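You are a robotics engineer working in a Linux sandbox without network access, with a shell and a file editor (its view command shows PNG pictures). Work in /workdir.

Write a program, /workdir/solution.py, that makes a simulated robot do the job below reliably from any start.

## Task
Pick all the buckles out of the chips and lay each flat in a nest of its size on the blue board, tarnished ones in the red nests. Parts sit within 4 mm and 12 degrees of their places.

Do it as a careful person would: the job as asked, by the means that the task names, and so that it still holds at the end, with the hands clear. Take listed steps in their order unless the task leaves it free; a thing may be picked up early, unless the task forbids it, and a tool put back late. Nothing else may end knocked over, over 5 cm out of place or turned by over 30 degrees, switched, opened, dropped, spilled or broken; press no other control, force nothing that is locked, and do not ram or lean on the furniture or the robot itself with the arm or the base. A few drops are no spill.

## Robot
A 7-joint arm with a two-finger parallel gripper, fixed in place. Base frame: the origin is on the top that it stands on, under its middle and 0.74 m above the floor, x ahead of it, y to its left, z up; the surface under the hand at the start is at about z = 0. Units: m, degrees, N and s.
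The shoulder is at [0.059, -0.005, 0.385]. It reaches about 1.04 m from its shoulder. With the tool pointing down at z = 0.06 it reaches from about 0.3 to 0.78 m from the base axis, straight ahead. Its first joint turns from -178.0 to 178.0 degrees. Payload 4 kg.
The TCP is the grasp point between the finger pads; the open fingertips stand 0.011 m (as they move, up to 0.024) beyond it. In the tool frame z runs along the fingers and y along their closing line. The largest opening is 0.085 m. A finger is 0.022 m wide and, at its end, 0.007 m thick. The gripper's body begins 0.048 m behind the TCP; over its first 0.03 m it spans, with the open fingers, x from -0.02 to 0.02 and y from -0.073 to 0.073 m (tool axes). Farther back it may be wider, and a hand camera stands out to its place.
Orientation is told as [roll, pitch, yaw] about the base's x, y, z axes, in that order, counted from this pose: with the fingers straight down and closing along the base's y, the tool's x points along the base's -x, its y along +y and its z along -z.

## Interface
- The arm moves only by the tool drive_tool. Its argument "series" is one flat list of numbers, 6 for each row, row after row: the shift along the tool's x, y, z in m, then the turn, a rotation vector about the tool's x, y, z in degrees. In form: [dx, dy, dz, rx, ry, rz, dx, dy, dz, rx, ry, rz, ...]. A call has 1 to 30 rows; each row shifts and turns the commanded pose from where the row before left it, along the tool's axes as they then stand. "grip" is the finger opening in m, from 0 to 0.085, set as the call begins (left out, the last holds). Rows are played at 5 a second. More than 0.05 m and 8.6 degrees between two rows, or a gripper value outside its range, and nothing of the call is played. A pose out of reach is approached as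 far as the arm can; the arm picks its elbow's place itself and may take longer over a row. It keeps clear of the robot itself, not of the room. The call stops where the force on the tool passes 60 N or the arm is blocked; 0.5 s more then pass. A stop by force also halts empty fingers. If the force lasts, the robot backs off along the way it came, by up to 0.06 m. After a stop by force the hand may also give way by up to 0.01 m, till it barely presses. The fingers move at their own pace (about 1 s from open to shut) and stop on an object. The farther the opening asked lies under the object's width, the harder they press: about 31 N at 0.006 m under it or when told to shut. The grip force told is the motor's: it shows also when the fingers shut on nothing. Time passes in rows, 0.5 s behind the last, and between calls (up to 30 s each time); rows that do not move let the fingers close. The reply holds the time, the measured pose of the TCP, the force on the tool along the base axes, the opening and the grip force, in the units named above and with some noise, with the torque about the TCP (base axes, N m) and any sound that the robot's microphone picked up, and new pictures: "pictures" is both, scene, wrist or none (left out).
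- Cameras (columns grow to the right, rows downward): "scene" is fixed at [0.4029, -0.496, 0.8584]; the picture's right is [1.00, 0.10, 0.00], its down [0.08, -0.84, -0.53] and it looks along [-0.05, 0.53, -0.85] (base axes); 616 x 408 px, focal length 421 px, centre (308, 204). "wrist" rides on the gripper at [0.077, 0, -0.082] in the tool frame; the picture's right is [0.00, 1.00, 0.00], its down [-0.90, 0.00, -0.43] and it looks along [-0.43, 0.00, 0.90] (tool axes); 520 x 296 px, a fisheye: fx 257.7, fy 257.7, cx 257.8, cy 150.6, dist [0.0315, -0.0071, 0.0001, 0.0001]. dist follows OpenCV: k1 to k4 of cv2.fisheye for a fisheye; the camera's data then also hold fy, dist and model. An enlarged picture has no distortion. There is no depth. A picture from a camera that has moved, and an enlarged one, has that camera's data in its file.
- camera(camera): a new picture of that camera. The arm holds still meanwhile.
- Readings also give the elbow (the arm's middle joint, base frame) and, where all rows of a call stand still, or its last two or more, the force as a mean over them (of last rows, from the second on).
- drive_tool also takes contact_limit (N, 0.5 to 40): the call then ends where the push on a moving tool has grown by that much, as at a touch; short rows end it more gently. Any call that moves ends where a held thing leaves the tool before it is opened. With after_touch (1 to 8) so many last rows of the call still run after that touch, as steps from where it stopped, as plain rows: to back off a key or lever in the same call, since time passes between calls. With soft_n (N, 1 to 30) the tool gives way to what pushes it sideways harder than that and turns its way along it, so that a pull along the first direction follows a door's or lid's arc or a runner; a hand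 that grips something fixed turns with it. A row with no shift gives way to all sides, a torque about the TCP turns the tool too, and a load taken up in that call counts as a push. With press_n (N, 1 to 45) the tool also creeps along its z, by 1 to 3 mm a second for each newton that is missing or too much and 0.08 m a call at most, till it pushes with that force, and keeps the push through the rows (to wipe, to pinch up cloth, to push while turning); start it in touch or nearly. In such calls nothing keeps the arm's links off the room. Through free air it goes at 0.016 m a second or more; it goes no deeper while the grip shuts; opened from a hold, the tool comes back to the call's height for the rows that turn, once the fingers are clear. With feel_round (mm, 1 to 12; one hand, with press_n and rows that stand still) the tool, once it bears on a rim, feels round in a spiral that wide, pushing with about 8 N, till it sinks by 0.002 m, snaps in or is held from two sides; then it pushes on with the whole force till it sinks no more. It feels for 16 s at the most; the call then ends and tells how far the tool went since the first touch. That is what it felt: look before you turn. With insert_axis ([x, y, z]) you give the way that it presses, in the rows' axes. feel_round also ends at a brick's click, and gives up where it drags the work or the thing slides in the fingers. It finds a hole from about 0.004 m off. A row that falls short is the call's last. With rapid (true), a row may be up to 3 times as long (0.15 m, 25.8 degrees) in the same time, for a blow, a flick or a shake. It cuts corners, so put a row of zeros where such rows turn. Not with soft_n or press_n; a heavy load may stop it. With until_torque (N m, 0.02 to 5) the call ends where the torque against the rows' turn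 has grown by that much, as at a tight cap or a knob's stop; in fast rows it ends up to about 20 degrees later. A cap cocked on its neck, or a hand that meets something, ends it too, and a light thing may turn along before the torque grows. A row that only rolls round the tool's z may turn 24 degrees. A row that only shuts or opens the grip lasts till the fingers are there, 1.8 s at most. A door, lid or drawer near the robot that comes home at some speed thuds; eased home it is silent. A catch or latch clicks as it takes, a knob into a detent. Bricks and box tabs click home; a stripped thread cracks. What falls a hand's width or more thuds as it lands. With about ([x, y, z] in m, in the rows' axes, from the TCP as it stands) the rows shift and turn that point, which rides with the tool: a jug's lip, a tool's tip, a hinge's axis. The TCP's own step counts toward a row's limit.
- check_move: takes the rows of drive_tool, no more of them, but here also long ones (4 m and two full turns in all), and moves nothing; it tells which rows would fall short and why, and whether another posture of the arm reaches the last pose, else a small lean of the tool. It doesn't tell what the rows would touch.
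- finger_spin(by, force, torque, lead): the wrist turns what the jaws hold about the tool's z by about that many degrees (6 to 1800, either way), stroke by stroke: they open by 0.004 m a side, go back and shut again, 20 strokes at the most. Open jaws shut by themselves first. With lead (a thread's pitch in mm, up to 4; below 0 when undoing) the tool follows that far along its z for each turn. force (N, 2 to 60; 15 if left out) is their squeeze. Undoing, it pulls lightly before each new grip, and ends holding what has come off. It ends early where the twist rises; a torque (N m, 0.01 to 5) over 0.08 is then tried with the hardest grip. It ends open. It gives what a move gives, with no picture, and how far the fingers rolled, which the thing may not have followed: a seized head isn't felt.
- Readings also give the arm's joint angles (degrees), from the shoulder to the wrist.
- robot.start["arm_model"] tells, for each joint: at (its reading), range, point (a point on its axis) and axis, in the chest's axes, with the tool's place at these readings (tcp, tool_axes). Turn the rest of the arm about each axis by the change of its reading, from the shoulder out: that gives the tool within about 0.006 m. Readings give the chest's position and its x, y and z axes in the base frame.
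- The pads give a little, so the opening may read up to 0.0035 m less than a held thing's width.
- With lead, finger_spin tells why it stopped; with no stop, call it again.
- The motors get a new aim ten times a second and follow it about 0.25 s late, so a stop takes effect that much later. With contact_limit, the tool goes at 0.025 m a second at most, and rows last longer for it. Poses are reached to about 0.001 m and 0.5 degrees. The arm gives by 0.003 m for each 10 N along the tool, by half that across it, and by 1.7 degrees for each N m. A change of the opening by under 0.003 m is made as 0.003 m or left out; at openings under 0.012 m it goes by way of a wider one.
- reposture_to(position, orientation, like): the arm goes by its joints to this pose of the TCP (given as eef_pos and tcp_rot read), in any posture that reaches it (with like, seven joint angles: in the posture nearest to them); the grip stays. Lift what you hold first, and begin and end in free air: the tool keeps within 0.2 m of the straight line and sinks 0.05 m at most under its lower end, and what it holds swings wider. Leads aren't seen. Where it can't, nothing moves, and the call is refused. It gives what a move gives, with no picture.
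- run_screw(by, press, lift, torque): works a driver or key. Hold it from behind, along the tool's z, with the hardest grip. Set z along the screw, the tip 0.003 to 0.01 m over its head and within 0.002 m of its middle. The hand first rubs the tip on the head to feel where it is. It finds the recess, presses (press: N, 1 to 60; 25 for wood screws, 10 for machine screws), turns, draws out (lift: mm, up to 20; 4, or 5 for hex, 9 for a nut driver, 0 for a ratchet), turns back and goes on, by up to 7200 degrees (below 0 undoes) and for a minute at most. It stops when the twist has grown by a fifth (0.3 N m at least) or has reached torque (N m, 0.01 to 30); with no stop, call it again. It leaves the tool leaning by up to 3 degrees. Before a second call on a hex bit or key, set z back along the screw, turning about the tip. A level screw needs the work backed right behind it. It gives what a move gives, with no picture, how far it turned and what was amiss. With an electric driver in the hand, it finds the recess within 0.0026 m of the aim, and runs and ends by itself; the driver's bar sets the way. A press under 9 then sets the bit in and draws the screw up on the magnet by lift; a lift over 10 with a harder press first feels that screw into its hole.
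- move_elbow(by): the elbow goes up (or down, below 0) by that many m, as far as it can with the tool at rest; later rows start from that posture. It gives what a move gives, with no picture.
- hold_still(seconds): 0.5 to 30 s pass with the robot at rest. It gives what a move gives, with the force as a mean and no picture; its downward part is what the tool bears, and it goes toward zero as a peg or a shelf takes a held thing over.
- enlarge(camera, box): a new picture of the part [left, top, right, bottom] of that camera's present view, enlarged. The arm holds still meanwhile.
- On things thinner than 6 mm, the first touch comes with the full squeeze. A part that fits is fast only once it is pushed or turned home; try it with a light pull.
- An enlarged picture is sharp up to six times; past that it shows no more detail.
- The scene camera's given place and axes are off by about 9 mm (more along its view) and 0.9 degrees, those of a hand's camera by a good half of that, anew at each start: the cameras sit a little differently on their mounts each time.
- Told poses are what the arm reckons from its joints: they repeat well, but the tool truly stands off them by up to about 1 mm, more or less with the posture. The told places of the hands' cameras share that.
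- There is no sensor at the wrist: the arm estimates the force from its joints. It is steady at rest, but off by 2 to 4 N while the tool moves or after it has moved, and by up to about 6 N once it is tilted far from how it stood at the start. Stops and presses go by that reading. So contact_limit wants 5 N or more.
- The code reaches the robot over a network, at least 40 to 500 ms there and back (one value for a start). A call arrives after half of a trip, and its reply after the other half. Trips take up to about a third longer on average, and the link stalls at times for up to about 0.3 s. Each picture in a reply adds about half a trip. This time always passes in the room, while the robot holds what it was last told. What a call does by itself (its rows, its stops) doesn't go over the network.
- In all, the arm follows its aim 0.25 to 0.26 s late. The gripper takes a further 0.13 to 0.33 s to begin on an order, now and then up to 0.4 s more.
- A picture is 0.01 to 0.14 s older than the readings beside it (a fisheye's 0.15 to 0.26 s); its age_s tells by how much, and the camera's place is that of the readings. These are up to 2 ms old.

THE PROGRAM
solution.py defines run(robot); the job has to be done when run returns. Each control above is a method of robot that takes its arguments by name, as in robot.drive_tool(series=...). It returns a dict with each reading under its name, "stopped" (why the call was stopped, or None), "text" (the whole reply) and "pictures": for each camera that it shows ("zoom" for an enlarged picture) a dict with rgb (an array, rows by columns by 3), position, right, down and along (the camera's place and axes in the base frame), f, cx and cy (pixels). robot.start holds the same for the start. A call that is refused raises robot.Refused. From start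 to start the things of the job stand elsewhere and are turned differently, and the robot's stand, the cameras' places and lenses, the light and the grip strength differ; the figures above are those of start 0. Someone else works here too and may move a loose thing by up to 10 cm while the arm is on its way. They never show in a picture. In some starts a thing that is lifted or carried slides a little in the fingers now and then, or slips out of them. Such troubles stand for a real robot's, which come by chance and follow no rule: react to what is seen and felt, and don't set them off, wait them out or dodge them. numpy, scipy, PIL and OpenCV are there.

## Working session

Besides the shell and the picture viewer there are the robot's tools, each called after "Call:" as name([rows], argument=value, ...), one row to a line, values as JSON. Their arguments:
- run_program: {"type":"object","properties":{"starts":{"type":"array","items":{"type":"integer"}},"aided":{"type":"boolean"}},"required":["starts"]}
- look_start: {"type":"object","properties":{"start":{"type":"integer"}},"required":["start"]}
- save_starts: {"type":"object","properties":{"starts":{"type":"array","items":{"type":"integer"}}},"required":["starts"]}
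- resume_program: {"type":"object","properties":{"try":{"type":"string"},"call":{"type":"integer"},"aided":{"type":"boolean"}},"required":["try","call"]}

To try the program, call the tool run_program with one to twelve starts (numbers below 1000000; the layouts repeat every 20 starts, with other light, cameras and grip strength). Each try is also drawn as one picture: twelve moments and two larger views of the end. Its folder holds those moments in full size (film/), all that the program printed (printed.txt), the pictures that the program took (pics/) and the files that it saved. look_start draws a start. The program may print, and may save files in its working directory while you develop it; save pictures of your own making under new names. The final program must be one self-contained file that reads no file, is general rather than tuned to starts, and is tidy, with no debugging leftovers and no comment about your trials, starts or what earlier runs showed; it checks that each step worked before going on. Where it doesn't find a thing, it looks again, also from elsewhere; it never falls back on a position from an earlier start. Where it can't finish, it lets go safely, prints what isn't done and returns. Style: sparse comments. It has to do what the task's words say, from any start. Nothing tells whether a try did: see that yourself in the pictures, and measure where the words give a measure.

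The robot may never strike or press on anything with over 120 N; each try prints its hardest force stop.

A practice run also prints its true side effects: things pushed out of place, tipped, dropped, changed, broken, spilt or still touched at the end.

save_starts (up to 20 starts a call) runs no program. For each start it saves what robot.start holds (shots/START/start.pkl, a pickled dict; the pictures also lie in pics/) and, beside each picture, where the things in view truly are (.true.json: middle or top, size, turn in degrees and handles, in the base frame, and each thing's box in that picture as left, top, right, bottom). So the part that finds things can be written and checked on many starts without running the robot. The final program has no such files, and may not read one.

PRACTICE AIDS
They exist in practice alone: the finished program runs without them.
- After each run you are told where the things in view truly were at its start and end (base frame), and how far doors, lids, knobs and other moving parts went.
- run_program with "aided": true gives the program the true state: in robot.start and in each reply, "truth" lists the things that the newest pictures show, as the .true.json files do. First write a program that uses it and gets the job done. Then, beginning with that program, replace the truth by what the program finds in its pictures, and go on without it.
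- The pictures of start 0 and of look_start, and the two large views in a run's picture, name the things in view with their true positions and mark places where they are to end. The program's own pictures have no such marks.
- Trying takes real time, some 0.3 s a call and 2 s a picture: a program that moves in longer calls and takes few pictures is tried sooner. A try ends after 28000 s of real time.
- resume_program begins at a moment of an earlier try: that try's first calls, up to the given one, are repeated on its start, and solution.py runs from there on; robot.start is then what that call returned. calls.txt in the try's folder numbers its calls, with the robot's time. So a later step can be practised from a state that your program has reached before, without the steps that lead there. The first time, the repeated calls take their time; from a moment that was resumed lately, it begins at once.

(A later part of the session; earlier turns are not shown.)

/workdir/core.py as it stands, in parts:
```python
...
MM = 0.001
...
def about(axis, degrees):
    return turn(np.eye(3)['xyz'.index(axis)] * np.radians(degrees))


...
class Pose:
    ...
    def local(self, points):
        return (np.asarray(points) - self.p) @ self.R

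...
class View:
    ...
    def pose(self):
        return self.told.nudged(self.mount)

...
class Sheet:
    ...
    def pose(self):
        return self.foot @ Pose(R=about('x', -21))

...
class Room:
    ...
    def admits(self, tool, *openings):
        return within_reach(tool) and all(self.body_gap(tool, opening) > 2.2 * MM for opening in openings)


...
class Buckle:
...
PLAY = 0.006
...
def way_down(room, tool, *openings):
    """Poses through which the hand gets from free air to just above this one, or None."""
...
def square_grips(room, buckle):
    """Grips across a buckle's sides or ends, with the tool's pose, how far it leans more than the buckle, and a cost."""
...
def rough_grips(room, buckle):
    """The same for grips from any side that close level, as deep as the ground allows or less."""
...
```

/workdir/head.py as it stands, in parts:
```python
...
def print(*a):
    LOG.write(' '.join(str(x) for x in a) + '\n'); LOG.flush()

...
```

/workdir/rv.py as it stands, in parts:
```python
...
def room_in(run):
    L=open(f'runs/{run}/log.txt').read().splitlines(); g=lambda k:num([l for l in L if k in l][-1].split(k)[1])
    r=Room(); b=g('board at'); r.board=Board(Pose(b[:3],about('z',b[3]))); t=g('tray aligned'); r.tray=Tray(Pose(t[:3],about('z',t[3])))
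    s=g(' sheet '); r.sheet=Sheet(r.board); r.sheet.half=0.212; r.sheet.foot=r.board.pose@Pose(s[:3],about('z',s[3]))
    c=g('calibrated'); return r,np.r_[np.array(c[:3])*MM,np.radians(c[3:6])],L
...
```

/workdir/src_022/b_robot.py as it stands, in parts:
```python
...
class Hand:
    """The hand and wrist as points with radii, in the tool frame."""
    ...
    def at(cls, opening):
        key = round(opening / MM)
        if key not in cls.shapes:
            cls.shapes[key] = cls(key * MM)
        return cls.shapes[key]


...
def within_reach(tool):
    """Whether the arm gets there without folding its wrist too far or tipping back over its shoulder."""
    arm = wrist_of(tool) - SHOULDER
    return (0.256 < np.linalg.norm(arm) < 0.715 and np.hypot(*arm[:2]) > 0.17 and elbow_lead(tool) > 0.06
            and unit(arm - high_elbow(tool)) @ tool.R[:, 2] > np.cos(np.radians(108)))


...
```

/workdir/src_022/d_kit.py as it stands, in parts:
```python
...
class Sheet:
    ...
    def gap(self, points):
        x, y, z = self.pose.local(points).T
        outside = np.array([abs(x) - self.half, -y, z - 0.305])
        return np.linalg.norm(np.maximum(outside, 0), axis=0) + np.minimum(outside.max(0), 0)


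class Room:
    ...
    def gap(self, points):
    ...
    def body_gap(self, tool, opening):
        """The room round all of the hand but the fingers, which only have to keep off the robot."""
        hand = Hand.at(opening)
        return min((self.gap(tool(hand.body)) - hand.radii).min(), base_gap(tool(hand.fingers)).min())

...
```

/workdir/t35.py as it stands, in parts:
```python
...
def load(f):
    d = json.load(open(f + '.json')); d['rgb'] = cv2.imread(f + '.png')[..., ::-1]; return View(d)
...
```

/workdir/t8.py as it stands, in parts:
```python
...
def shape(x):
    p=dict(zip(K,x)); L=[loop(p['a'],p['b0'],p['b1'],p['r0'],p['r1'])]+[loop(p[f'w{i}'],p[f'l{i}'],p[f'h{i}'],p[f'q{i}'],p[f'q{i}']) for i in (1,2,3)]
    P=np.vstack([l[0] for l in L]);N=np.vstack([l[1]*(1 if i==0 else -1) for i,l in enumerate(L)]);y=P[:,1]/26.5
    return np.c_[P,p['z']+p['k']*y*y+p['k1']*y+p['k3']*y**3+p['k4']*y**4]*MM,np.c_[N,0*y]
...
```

```bash
cd /workdir && cat > t47.py <<'E'
from rv import *
import core
core.note=lambda *a: None
for run,size,p,yaw,flip in (('109','medium',(152.5,6.1,2.5),143.7,0),('115','small',(253,-51,2),96,0),('101','small',(56,246,2),-32,0),('113','small',(69,466,2),135,0),('109','large',(14,285,3),-38,0),('100','large',(120,22,3),-81,0),('104','small',(135,85,2),-117,0)):
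    r,_,_=room_in('022_start'+run); b=Buckle(size,Pose(np.array(p)*MM,about('z',yaw)))
    S=list(square_grips(r,b)); R=list(rough_grips(r,b)); A=[g for g,t,_,_ in S+R if r.admits(t,g.width,g.width+PLAY)]
    W=[g for g,t,_,_ in S+R if way_down(r,t,g.width+PLAY)]
    print(run,size,p,'board',(r.board.pose.local(b.pose.p)/MM).round(),'tray',(r.tray.pose.local(b.pose.p)/MM).round(),len(S),len(R),len(A),len(W),A[:1])
E
python3 t47.py; awk '$1>=2269 && $1<=2289' runs/022_start109/log.txt | grep "check\|INCH" | cut -c1-30,150-260; awk '$1>=2300 && $1<=2330' runs/022_start109/log.txt | grep -c option
```

```text
109 medium (152.5, 6.1, 2.5) board [ 119. -154.    2.] tray [-252. -160.    2.] 268 80 0 0 []
115 small (253, -51, 2) board [167. -62.   2.] tray [-200.  -69.    2.] 37 4 0 0 []
101 small (56, 246, 2) board [-169. -102.    2.] tray [-538. -112.    2.] 102 36 1 1 [<grip ROUGH h 315 lean 0 along -9.9 sink 2.3 bite 2.4 span 3.4>]
113 small (69, 466, 2) board [-165.   63.    2.] tray [-535.   57.    2.] 113 22 89 89 [<grip h 0 lean 0 along -2.1 sink 2.0 bite 1.9 span 9.0>]
109 large (14, 285, 3) board [-176.  -55.    3.] tray [-547.  -61.    3.] 179 63 47 47 [<grip h 0 lean 0 along -16.6 sink 1.5 bite 1.3 span 2.7>]
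100 large (120, 22, 3) board [  85. -165.    3.] tray [-285. -174.    3.] 382 165 0 0 []
104 small (135, 85, 2) board [ 100. -159.    2.] tray [-268. -167.    2.] 419 184 0 0 []
2271     check: row 7, 8, 9, 1rees; another posture of th
2272     check: row 10, 11, 12; another posture of the ar
2273     check: row 28, 29, 30 last pose)
2275     check: row 5, 6, 7, 8robot's body; short by 0.00
2275   INCH
0
```

```bash
cd /workdir && cat >> t47.py <<'E'
    if not A:
        import collections
        print('   ',collections.Counter((g.heading,round(g.lean)) for g,*_ in S), sum(within_reach(t) for g,t,_,_ in S+R))
        best=sorted(S+R,key=lambda o:-r.body_gap(o[1],o[0].width+PLAY)*within_reach(o[1])+(not within_reach(o[1])))[0]; t=best[1]; H=Hand.at(best[0].width+PLAY); G=r.gap(t(H.body))-H.radii
        print('   ',best[0],within_reach(t),round(r.body_gap(t,best[0].width+PLAY)/MM,1),(H.body[G.argmin()]/MM).round(),(t(H.body[G.argmin()])/MM).round())
E
python3 t47.py | cut -c1-250 | grep -A2 "^109 med\|^104\|^115"
```

```text
109 medium (152.5, 6.1, 2.5) board [ 119. -154.    2.] tray [-252. -160.    2.] 268 80 0 0 []
    Counter({(90, 60): 32, (270, 30): 31, (90, 0): 30, (270, 0): 30, (90, 45): 29, (270, 45): 29, (270, 60): 27, (90, 30): 23, (270, 15): 22, (90, 15): 15}) 114
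    <grip h 270 lean 45 along 7.7 sink 1.0 bite 1.8 span 2.8> True 1.5 [-14. -20. -13.] [190.  23.  26.]
115 small (253, -51, 2) board [167. -62.   2.] tray [-200.  -69.    2.] 37 4 0 0 []
    Counter({(180, 60): 8, (0, 60): 6, (0, 0): 4, (180, 0): 4, (180, 30): 4, (180, 45): 4, (0, 15): 3, (180, 15): 2, (0, 30): 1, (0, 45): 1}) 23
    <grip h 0 lean 45 along 4.1 sink 3.0 bite 1.8 span 3.9> True -0.8 [-14. -40. -13.] [289. -15.  23.]
--
104 small (135, 85, 2) board [ 100. -159.    2.] tray [-268. -167.    2.] 419 184 0 0 []
    Counter({(90, 0): 33, (270, 0): 33, (90, 45): 30, (270, 45): 30, (90, 30): 29, (270, 60): 29, (90, 60): 27, (90, 15): 25, (0, 0): 24, (180, 0): 24, (270, 30): 22, (270, 15): 15, (0, 60): 14, (180, 15): 14, (180, 30): 14, (180, 60): 14, (0, 30): 1
    <grip h 90 lean 45 along -6.2 sink 0.5 bite 1.2 span 1.7> True 1.4 [-14.  37. -12.] [171. 108.  26.]
```

```bash
cd /workdir && f() { awk -v a=$2 -v b=$3 '$1>=a && $1<=b' runs/022_start$1/log.txt | grep -v "    at\|elbow\|option\|  side\|again" | sed 's/  */ /g; s/ c 0.00//; s/ b -\?0.0[0-9]//; s/row [0-9, ]*(/(/' | cut -c1-${W:-112} | uniq; }; f 113 1010 1215 | grep -v "HANDLE\|STRAYS" | head -22; echo; f 109 2740 2885 | grep -v HANDLE | head -14
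```

```text
1013 grip <grip h 90 lean -3 along 0.0 sink 2.0 bite 3.6 span 19.0> for None
1023 closed 27.9 of 28.0 high 0.3 36.1
1026 soft lift [ 0.2 1.1 -0.2] None
1037 shed 62 -3
1043 held <small [380.7 174.7 51.5] yaw -98.7 tilt 63.0 s 0.53 c 0.05> was 0.15 change [-0. -0.7 1.7] [ 1.8 -2.7
1050 set down excess 0 flat lean -1
1060 seen <small [ 312.6 -190.7 1.9] yaw 179.9 tilt 0.9 s 0.93> 0.93 | true smal [ 312. -190. 2.] yaw 180.0 tilt
1070 examined <small [ 312.5 -190.6 1.5] yaw 179.8 tilt 0.4 s 0.88> things 0 clean True
1076 grip <grip h 90 lean 35 along 0.0 sink 2.0 bite 2.5 span 5.0> for [-36. -94.]
1089 closed 27.9 of 28.0 high 0.4 33.8
1103 DROP edge small [ 71. 449. 60.]
1106 SETBACK dropped on purpose
1120 seen <small [ 68.6 465.6 1.8] yaw 135.4 tilt 1.0 s 0.95> 0.95 | true smal [ 69. 466. 2.] yaw 135.0 tilt 0
1125 examined <small [ 68.8 465.6 1.7] yaw 135.5 tilt 0.4 s 0.90> things 0 clean True
1133 grip <grip h 90 lean 35 along 0.0 sink 2.0 bite 2.5 span 5.0> for [-36. -94.]
1142 closed 34.5 of 28.0 high 11.4 0.2
1143 SETBACK the fingers missed
1147 seen <small [ 68.8 465.8 2. ] yaw 135.4 tilt 1.2 s 0.93> 0.93 | true smal [ 69. 466. 2.] yaw 135.0 tilt 0
1151 examined <small [ 68.9 465.7 1.8] yaw 135.6 tilt 0.6 s 0.89> things 0 clean True
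1153 grip <grip h 90 lean 35 along 0.0 sink 2.0 bite 2.5 span 5.0> for [-36. -94.]
1158 closed 34.1 of 28.0 high 11.5 0.6
1159 SETBACK the fingers missed

2742 seen <large [212.4 285.8 21.3] yaw -44.9 tilt 0.3 s 0.95> guessed 0.95 | true larg [213. 285. 21.] yaw -45.
2742 by nest [-36. 86.] [-0.2 0.2 -0. ] 0.1 0.3 | TRUE [ 0.7 -0.4 0. ] yaw -0 tilt 0 z [0.018, 0.024]
2751 seen <large [393.3 -56.1 23.1] yaw 34.3 tilt 1.8 s 0.77> 0.77 | true larg [393. -56. 23.] yaw 34.0 tilt 0
2755 grip <grip h 90 lean -2 along 0.0 sink 3.0 bite 5.5 span 21.6> for None
2764 closed 44.9 of 44.8 high 0.3 34.3
2767 held <large [393.2 -56.4 57.5] yaw 34.7 tilt 0.7 s 0.48> was 0.15 change [-0.1 -0.3 -0.2] [1. 0.5 0.4] | tr
2780 DROP edge large [ 47. 293. 60.]
2782 SETBACK dropped on purpose
2792 seen <large [ 14. 285.9 3. ] yaw -38.1 tilt 1.1 s 0.89> 0.89 | true larg [ 14. 285. 3.] yaw -38.0 tilt 0
2803 examined <large [ 14.1 285.9 2.6] yaw -38.1 tilt 0.7 s 0.89> things 0 clean True
2806 grip <grip h 270 lean 0 along 0.0 sink 3.0 bite 5.4 span 21.6> for [36. 86.]
2812 closed 51.2 of 44.9 high 10.5 0.4
2816 SETBACK the fingers missed
2820 seen <large [ 14.1 285.8 3.2] yaw -38.0 tilt 0.6 s 0.85> 0.85 | true larg [ 14. 285. 3.] yaw -38.0 tilt 0
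```

```bash
cd /workdir && ls runs/022_start106 runs/022_start106/film | tr '\n' ' '; for s in 103 106; do echo; echo == $s; grep "take up\|lifted\|DROP rim\|DRAG" runs/022_start$s/log.txt | sed 's/  */ /g' | cut -c1-110; done; python3 -c "
import cv2,numpy as np,glob
I=[cv2.imread(sorted(glob.glob(f'runs/022_start{s}/film/*.png'))[-1]) for s in (103,106)]
print([i.shape for i in I]); cv2.imwrite('v/a.png',np.hstack([cv2.resize(i,None,fx=750/i.shape[1],fy=750/i.shape[1],interpolation=cv2.INTER_AREA) for i in I]))"
```

```text
runs/022_start106: calls.txt film film.png log.txt pics printed.txt solution.py views  runs/022_start106/film: 00_0s.png 01_73s.png 02_121s.png 03_250s.png 04_495s.png 05_756s.png 06_933s.png 07_1275s.png 08_1740s.png 09_2254s.png 10_2500s.png 11_2814s.png 
== 103
1033 take up <stray [322. 4. 4.] 33x4 chip False> width 32.6 11.0 high 0.5
1037 lifted 32.6 22.9
1774 take up <stray [254. 210. 4.] 18x16 chip True> width 9.6 2.1 high 0.1
1776 lifted 9.6 2.0
2034 DROP rim small [264. 231. 75.]
3194 DRAG [113. 71. 4.] 45 lean 45.0

== 106
 520 take up <stray [647. 64. 4.] 36x5 chip False> width 32.9 13.4 high 0.3
 523 lifted 32.9 30.3
2078 DROP rim medium [280. 245. 75.]
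2829 DRAG [136. 37. 4.] 30 lean 45.0
2850 DRAG [136. 38. 4.] 15 lean 45.0
[(400, 640, 3), (400, 640, 3)]
```

View /workdir/v/a.png

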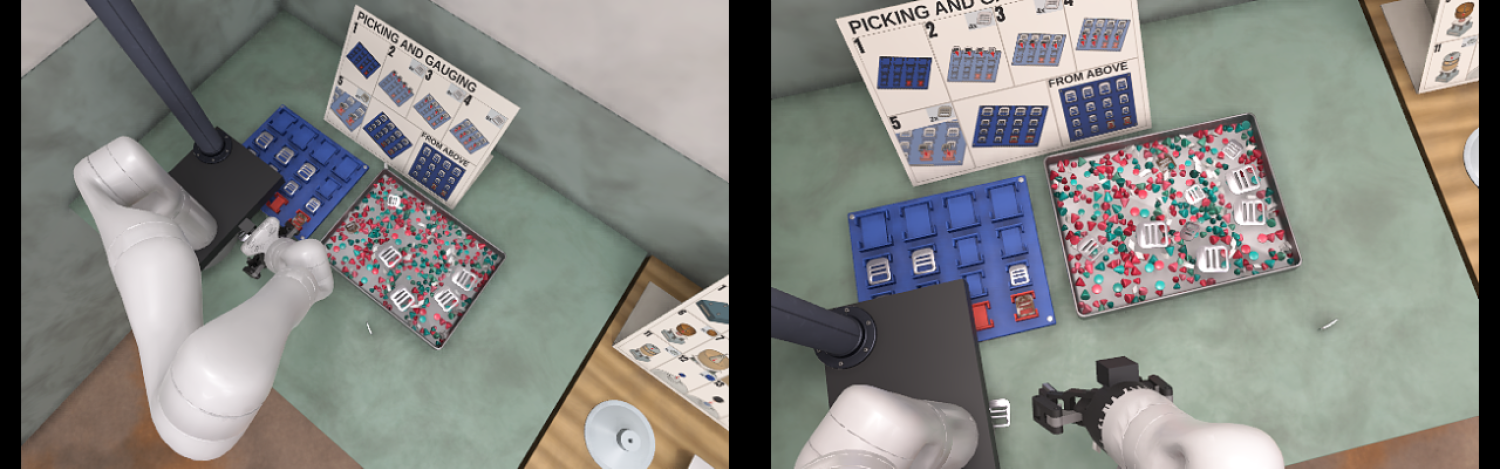

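```bash
cd /workdir && sed -n '400,402p' runs/022_start106/calls.txt | cut -c1-200; grep -il "thud\|sound" runs/022_start106/*.txt; f() { awk -v a=$2 -v b=$3 '$1>=a && $1<=b' runs/022_start$1/log.txt | grep -v "    at\|elbow\|option\|  side\|again" | sed 's/  */ /g; s/ c 0.00//; s/ b -\?0.0[0-9]//; s/row [0-9, ]*(/(/' | cut -c1-${W:-112} | uniq; }; f 106 440 600 | grep -v "HANDLE\|soft\|shed" | head -24; python3 - <<'E'
import pickle
s=pickle.load(open('/workdir/shots/0/start.pkl','rb')); print(list(s))
E
```

```text
400 565.8 s check_move
401 568.8 s drive_tool
402 570.2 s drive_tool
 445 seen <small [643.4 53.6 -0.1] yaw -120.3 tilt 41.2 s -0.24> -0.24 | true tarn [645. 63. 14.] yaw -110.0 til
 452 STRAYS [<stray [647. 65. 4.] 34x5 chip False>]
 462 STRAYS [<stray [644. 62. 4.] 36x6 chip False>]
 491 CLEAR <stray [644. 62. 4.] 36x6 chip False>
 496 STRAYS [<stray [647. 64. 4.] 36x5 chip False>]
 503 STRAYS [<stray [647. 64. 4.] 34x5 chip False>]
 520 take up <stray [647. 64. 4.] 36x5 chip False> width 32.9 13.4 high 0.3
 523 lifted 32.9 30.3
 532 grips for small [-108. -94.] [(13.9, <grip h 90 lean 62 along 2.1 sink 2.0 bite 2.3 span 5.6>)]
 540 grips for small [-36. -94.] [(15.6, <grip h 90 lean 44 along 6.2 sink 2.0 bite 2.3 span 4.5>)]
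 544 grips for small [-108. -42.] [(1.9, <grip h 90 lean 50 along -2.1 sink 2.0 bite 2.5 span 5.0>)]
 547 grips for small [-36. -42.] [(2.0, <grip h 90 lean 40 along 2.1 sink 2.0 bite 2.4 span 5.0>)]
 550 grips for small [ 36. -42.] [(2.0, <grip h 90 lean 40 along 2.1 sink 2.0 bite 2.4 span 5.0>)]
 553 grips for small [108. -42.] [(1.9, <grip h 90 lean 35 along 0.0 sink 2.0 bite 2.5 span 5.0>)]
 570 set down excess -28 flat lean 90
 575 CLEAR <stray [647. 64. 4.] 34x5 chip False>
 599 grip <grip h 90 lean 35 along 0.0 sink 2.0 bite 2.5 span 5.0> for [108. -94.]
['stopped', 'text', 't', 'eef_pos', 'tcp_rot', 'force', 'torque', 'width', 'grip_force', 'joint angles', 'elbow', 'chest position', 'chest axes', 'pictures', 'arm_model']
```

```bash
cd /workdir && ls && wc -l src/* && cat src/a_geometry.py src/b_robot.py
```

```text
ba0.py
build.py
cal.pkl
core.py
cutter.py
data.py
dr.py
e1.py
e2.py
e3.py
e4.py
e5.py
e6.py
e7.py
e8.py
fitboard.py
fitbuckle.py
fp.py
head.py
keep_011.py
kin.py
lg.sh
lh.sh
lib.py
lq.sh
m.py
p1.py
pics
runs
rv.py
sh.py
shots
slips.py
solution.py
src
src_011
src_014
src_016
src_018
src_020
src_021
src_021b
src_022
st.py
start0
sub.py
t1.py
t10.py
t11.py
t12.py
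t13.py
t14.py
t15.py
t16.py
t17.py
t18.py
t19.py
t2.py
t20.py
t21.py
t22.py
t23.py
t24.py
t25.py
t26.py
t27.py
t28.py
t29.py
t3.py
t30.py
t31.py
t32.py
t33.py
t34.py
t35.py
t36.py
t37.py
t38.py
t39.py
t4.py
t40.py
t41.py
t42.py
t43.py
t44.py
t45.py
t46.py
t47.py
t5.py
t6.py
t7.py
t8.py
t9.py
tr.py
truemount.pkl
v
why.py
x_chips.py
x_collect.py
x_drop.py
x_exp.py
x_full.py
x_hard.py
x_tidy.py
   137 src/a_geometry.py
   143 src/b_robot.py
   178 src/c_view.py
   275 src/d_kit.py
   290 src/e_buckle.py
   280 src/f_arm.py
   243 src/g_grip.py
   674 src/h_job.py
  2220 total
"""Picks the buckles out of the chips and lays each in a nest of its size on the blue board."""
import contextlib
import copy
import itertools

import cv2
import numpy as np
from scipy import fft
from scipy.optimize import least_squares
from scipy.spatial.transform import Rotation

MM = 0.001
UP = np.array([0.0, 0.0, 1.0])
DOWN = np.diag([-1.0, 1.0, -1.0])


# ---------------------------------------------------------------- geometry

def turn(vector):
    return cv2.Rodrigues(np.asarray(vector, float))[0]


def turn_vector(R):
    return Rotation.from_matrix(R).as_rotvec()


def about(axis, degrees):
    return turn(np.eye(3)['xyz'.index(axis)] * np.radians(degrees))


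def unit(v):
    return v / (np.linalg.norm(v, axis=-1, keepdims=True) + 1e-12)


def bearing(v):
    return np.degrees(np.arctan2(v[1], v[0]))


def wrap(degrees):
    return (degrees + 180) % 360 - 180


def apart(a, b):
    return np.hypot(a[0] - b[0], a[1] - b[1])


def swing(a, b):
    """The rotation vector of the shortest turn from direction a to direction b."""
    axis = np.cross(a, b)
    return unit(axis) * np.arctan2(np.linalg.norm(axis), a @ b)


def aimed(heading, lean=0.0):
    """Tool axes with the camera looking along the heading and the wrist leaning that way."""
    return about('z', heading) @ DOWN @ about('y', lean)


class Pose:
    def __init__(self, p=(0, 0, 0), R=np.eye(3)):
        self.p, self.R = np.array(p, float), R

    def __matmul__(self, other):
        return Pose(self(other.p), self.R @ other.R)

    def __call__(self, points):
        return np.asarray(points) @ self.R.T + self.p

    def local(self, points):
        return (np.asarray(points) - self.p) @ self.R

    def inverse(self):
        return Pose(-self.p @ self.R, self.R.T)

    def shifted(self, by):
        return Pose(self.p + by, self.R)

    def at_height(self, z):
        return Pose((self.p[0], self.p[1], z), self.R)

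    def nudged(self, by):
        return self @ Pose(by[:3], turn(by[3:6]))

    @property
    def yaw(self):
        return bearing((turn(swing(self.R[:, 2], UP)) @ self.R)[:, 0])

    @property
    def tilt(self):
        return np.degrees(np.arccos(np.clip(self.R[2, 2], -1, 1)))


def box(xs, ys, zs):
    return np.sort([xs, ys, zs], axis=1).T


def box_gap(points, corners):
    d = np.maximum(corners[0] - points, points - corners[1])
    return np.linalg.norm(np.maximum(d, 0), axis=-1) + np.minimum(d.max(-1), 0)


def box_points(corners, step):
    axes = [np.linspace(a, b, 2 + int((b - a) / step)) for a, b in corners.T]
    grid = np.stack(np.meshgrid(*axes), -1).reshape(-1, 3)
    return grid[box_gap(grid, corners) > -1e-9]


def hidden(eye, points, boxes):
    """Which of the points lie behind one of the boxes."""
    slope = 1 / (eye - points + 1e-12)
    result = np.zeros(len(points), bool)
    for low, high in boxes:
        a, b = (low + 0.15 * MM - points) * slope, (high - 0.15 * MM - points) * slope
        enter, leave = np.minimum(a, b).max(1), np.maximum(a, b).min(1)
        result |= (leave > enter) & (leave > 0) & (enter < 1)
    return result


def rounded(half_width, y0, y1, r0, r1, step):
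    """Points round a rounded rectangle, with their outward normals."""
    corners = [(half_width - r1, y1 - r1, r1), (r1 - half_width, y1 - r1, r1),
               (r0 - half_width, y0 + r0, r0), (half_width - r0, y0 + r0, r0)]
    points, normals = [], []
    for i, (x, y, r) in enumerate(corners):
        count = max(1, round(r * np.pi / 2 / step))
        for angle in (i + (np.arange(count) + 0.5) / count) * np.pi / 2:
            normals.append(np.array([np.cos(angle), np.sin(angle)]))
            points.append((x, y) + r * normals[-1])
        normal = np.array([np.cos((i + 1) * np.pi / 2), np.sin((i + 1) * np.pi / 2)])
        x2, y2, r2 = corners[(i + 1) % 4]
        a, b = (x, y) + r * normal, (x2, y2) + r2 * normal
        count = round(np.linalg.norm(b - a) / step)
        for share in (np.arange(count) + 0.5) / max(count, 1):
            normals.append(normal)
            points.append(a + share * (b - a))
    return np.array(points), np.array(normals)


# ---------------------------------------------------------------- the robot's own shape

SHOULDER = np.array([0.06, 0.0, 0.385])
UPPER_ARM, FOREARM, WRIST_TO_TCP = 0.421, 0.314, 0.31
BASE_PLATE = box((-0.08, 0.12), (-0.13, 0.22), (0.0685, 0.10))
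BASE_POSTS = [((0.0, 0.0), 0.115, 0.0, 0.07), ((0.06, 0.0), 0.06, 0.1, 0.45),
              ((-0.058, 0.175), 0.034, 0.1, 1.2), ((-0.058, 0.175), 0.045, 0.1, 0.108)]
CAMERA = Pose((0.0768, 0.0, -0.0814), about('y', -25.5) @ about('z', 90))
WIDE_OPEN = 0.085
PAD = 0.011


def fingertip(opening):
    """How far the fingertips stand beyond the TCP."""
    return 0.011 + 0.05715 * (np.sqrt(1 - (opening / 0.1143 - 0.0924) ** 2) - 0.759)


def hand_boxes(opening):
    tip, inner, links = fingertip(opening), opening / 2, 0.052 + opening / 4
    boxes = [box((-PAD, PAD), (s * inner, s * (inner + 0.0075)), (tip - 0.038, tip)) for s in (-1, 1)]
    boxes += [box((-0.0135, 0.0135), (s * inner, s * (inner + 0.02)), (-0.04, tip - 0.036)) for s in (-1, 1)]
    return boxes + [box((-0.0175, 0.0175), (-links, links), (-0.057, -0.036)),
                    box((-0.0195, 0.0195), (-links, links), (-0.10, -0.057)),
                    box((-0.035, 0.035), (-0.035, 0.035), (-0.16, -0.10)),
                    box((0.058, 0.096), (-0.016, 0.016), (-0.10, -0.066)),
                    box((0.03, 0.08), (-0.05, 0.05), (-0.165, -0.14)),
                    box((-0.052, -0.033), (-0.017, 0.017), (-0.117, -0.08))]


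class Hand:
    """The hand and wrist as points with radii, in the tool frame."""
    shapes = {}

    def __init__(self, opening):
        boxes = hand_boxes(opening)
        self.fingers = np.vstack([box_points(b, 0.004) for b in boxes[:2]])
        ends = np.vstack([box_points(b, 1.5 * MM) for b in boxes[:2]])
        self.tips = ends[ends[:, 2] > fingertip(opening) - 0.013]
        self.soles = ends[ends[:, 2] > fingertip(opening) - 1e-6][::3]
        body = np.vstack([box_points(b, 0.008) for b in boxes[2:]])
        wrist = [(0, 0, z) for z in np.arange(-0.19, -0.33, -0.02)]
        self.body = np.vstack([body, wrist])
        self.radii = np.r_[np.zeros(len(body)), np.full(len(wrist), 0.048)]

    @classmethod
    def at(cls, opening):
        key = round(opening / MM)
        if key not in cls.shapes:
            cls.shapes[key] = cls(key * MM)
        return cls.shapes[key]


def wrist_of(tool):
    return tool.p - WRIST_TO_TCP * tool.R[:, 2]


def high_elbow(tool):
    """The highest place of the elbow, from the shoulder."""
    arm = wrist_of(tool) - SHOULDER
    span = np.linalg.norm(arm)
    along = min((UPPER_ARM ** 2 - FOREARM ** 2 + span ** 2) / (2 * span), UPPER_ARM)
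    return unit(arm) * along + unit(UP - arm * arm[2] / span ** 2) * np.sqrt(UPPER_ARM ** 2 - along ** 2)


def elbow_lead(tool):
    """How far the high elbow stands out toward the wrist; with little of that it swings aside."""
    return high_elbow(tool)[:2] @ unit((wrist_of(tool) - SHOULDER)[:2])


def within_reach(tool):
    """Whether the arm gets there without folding its wrist too far or tipping back over its shoulder."""
    arm = wrist_of(tool) - SHOULDER
    return (0.256 < np.linalg.norm(arm) < 0.715 and np.hypot(*arm[:2]) > 0.17 and elbow_lead(tool) > 0.06
            and unit(arm - high_elbow(tool)) @ tool.R[:, 2] > np.cos(np.radians(108)))


def base_gap(points):
    gap = box_gap(points, BASE_PLATE)
    for centre, radius, bottom, top in BASE_POSTS:
        beside = np.linalg.norm(points[:, :2] - centre, axis=1) - radius
        gap = np.minimum(gap, np.maximum.reduce([beside, bottom - points[:, 2], points[:, 2] - top]))
    return gap


def lean_and_heading(R):
    lean = swing(-UP, R[:, 2])
    return lean, bearing(-(turn(-lean) @ R)[:, 0])


def azimuth(tool):
    return bearing(wrist_of(tool) - SHOULDER)


def winding(tool):
    """The hand's heading against the arm's; the last joint ends where it passes 0 or 360."""
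    return (lean_and_heading(tool.R)[1] - azimuth(tool)) % 360


def between(a, b, step, degrees, twist=None):
    """Evenly spaced poses from a to b, the heading changing by twist on the way."""
    (lean_a, heading_a), (lean_b, heading_b) = lean_and_heading(a.R), lean_and_heading(b.R)
    if twist is None:
        twist = wrap(heading_b - heading_a)
    angle = np.hypot(twist, np.degrees(np.linalg.norm(lean_b - lean_a))) * 1.05
    count = max(1, int(np.ceil(max(np.linalg.norm(b.p - a.p) / step, angle / degrees))))
    return [Pose(a.p + s * (b.p - a.p), turn(lean_a + s * (lean_b - lean_a)) @ aimed(heading_a + s * twist))
            for s in np.arange(1, count + 1) / count]


def way_between(a, b, step=0.035, degrees=8):
    """The poses from one stop to another, each given as a pose and its winding."""
    return between(a[0], b[0], step, degrees, b[1] - a[1] + wrap(azimuth(b[0]) - azimuth(a[0])))


def stops_between(a, b, count, spread, random):
    """Stops drawn round the way from a to b, the smallest detours first."""
    leans, stops = [lean_and_heading(stop[0].R)[0] for stop in (a, b)], []
    for share in random.uniform(-0.3, 1.3, count):
        along, leaning, wound = np.clip(share + random.normal(0, (0, 0.3, 0.3)), 0, 1)
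        place = a[0].p + along * (b[0].p - a[0].p) + spread * (random.normal(size=3) + 0.7 * UP)
        lean = turn((leans[0] + leaning * (leans[1] - leans[0])) * min(random.uniform(0, 1.5), 1))
        wound = a[1] + wound * (b[1] - a[1])
        stops.append((Pose(place, lean @ aimed(wound + azimuth(Pose(place, lean @ DOWN)))), wound))
    return sorted(stops, key=lambda stop: effort(a, stop) + effort(stop, b))


def effort(a, b):
    return np.linalg.norm(np.r_[a[0].p - b[0].p, 0.3 * (a[0].R[:, 2] - b[0].R[:, 2]), (a[1] - b[1]) / 500])


def short_steps(a, b):
    """Poses up to b, none farther from the one before than a row may go."""
    step = a.inverse() @ b
    by = np.r_[step.p, turn_vector(step.R)]
    count = 1 + int(max(np.linalg.norm(by[:3]) / 0.049, np.degrees(np.linalg.norm(by[3:])) / 8.5))
    return [a.nudged(by * (i + 1) / count) for i in range(count)]


def rows_along(start, path):
    steps = [a.inverse() @ b for a, b in zip([start] + path, path)]
    return [[float(x) for x in np.r_[s.p, np.degrees(turn_vector(s.R))]] for s in steps]
```

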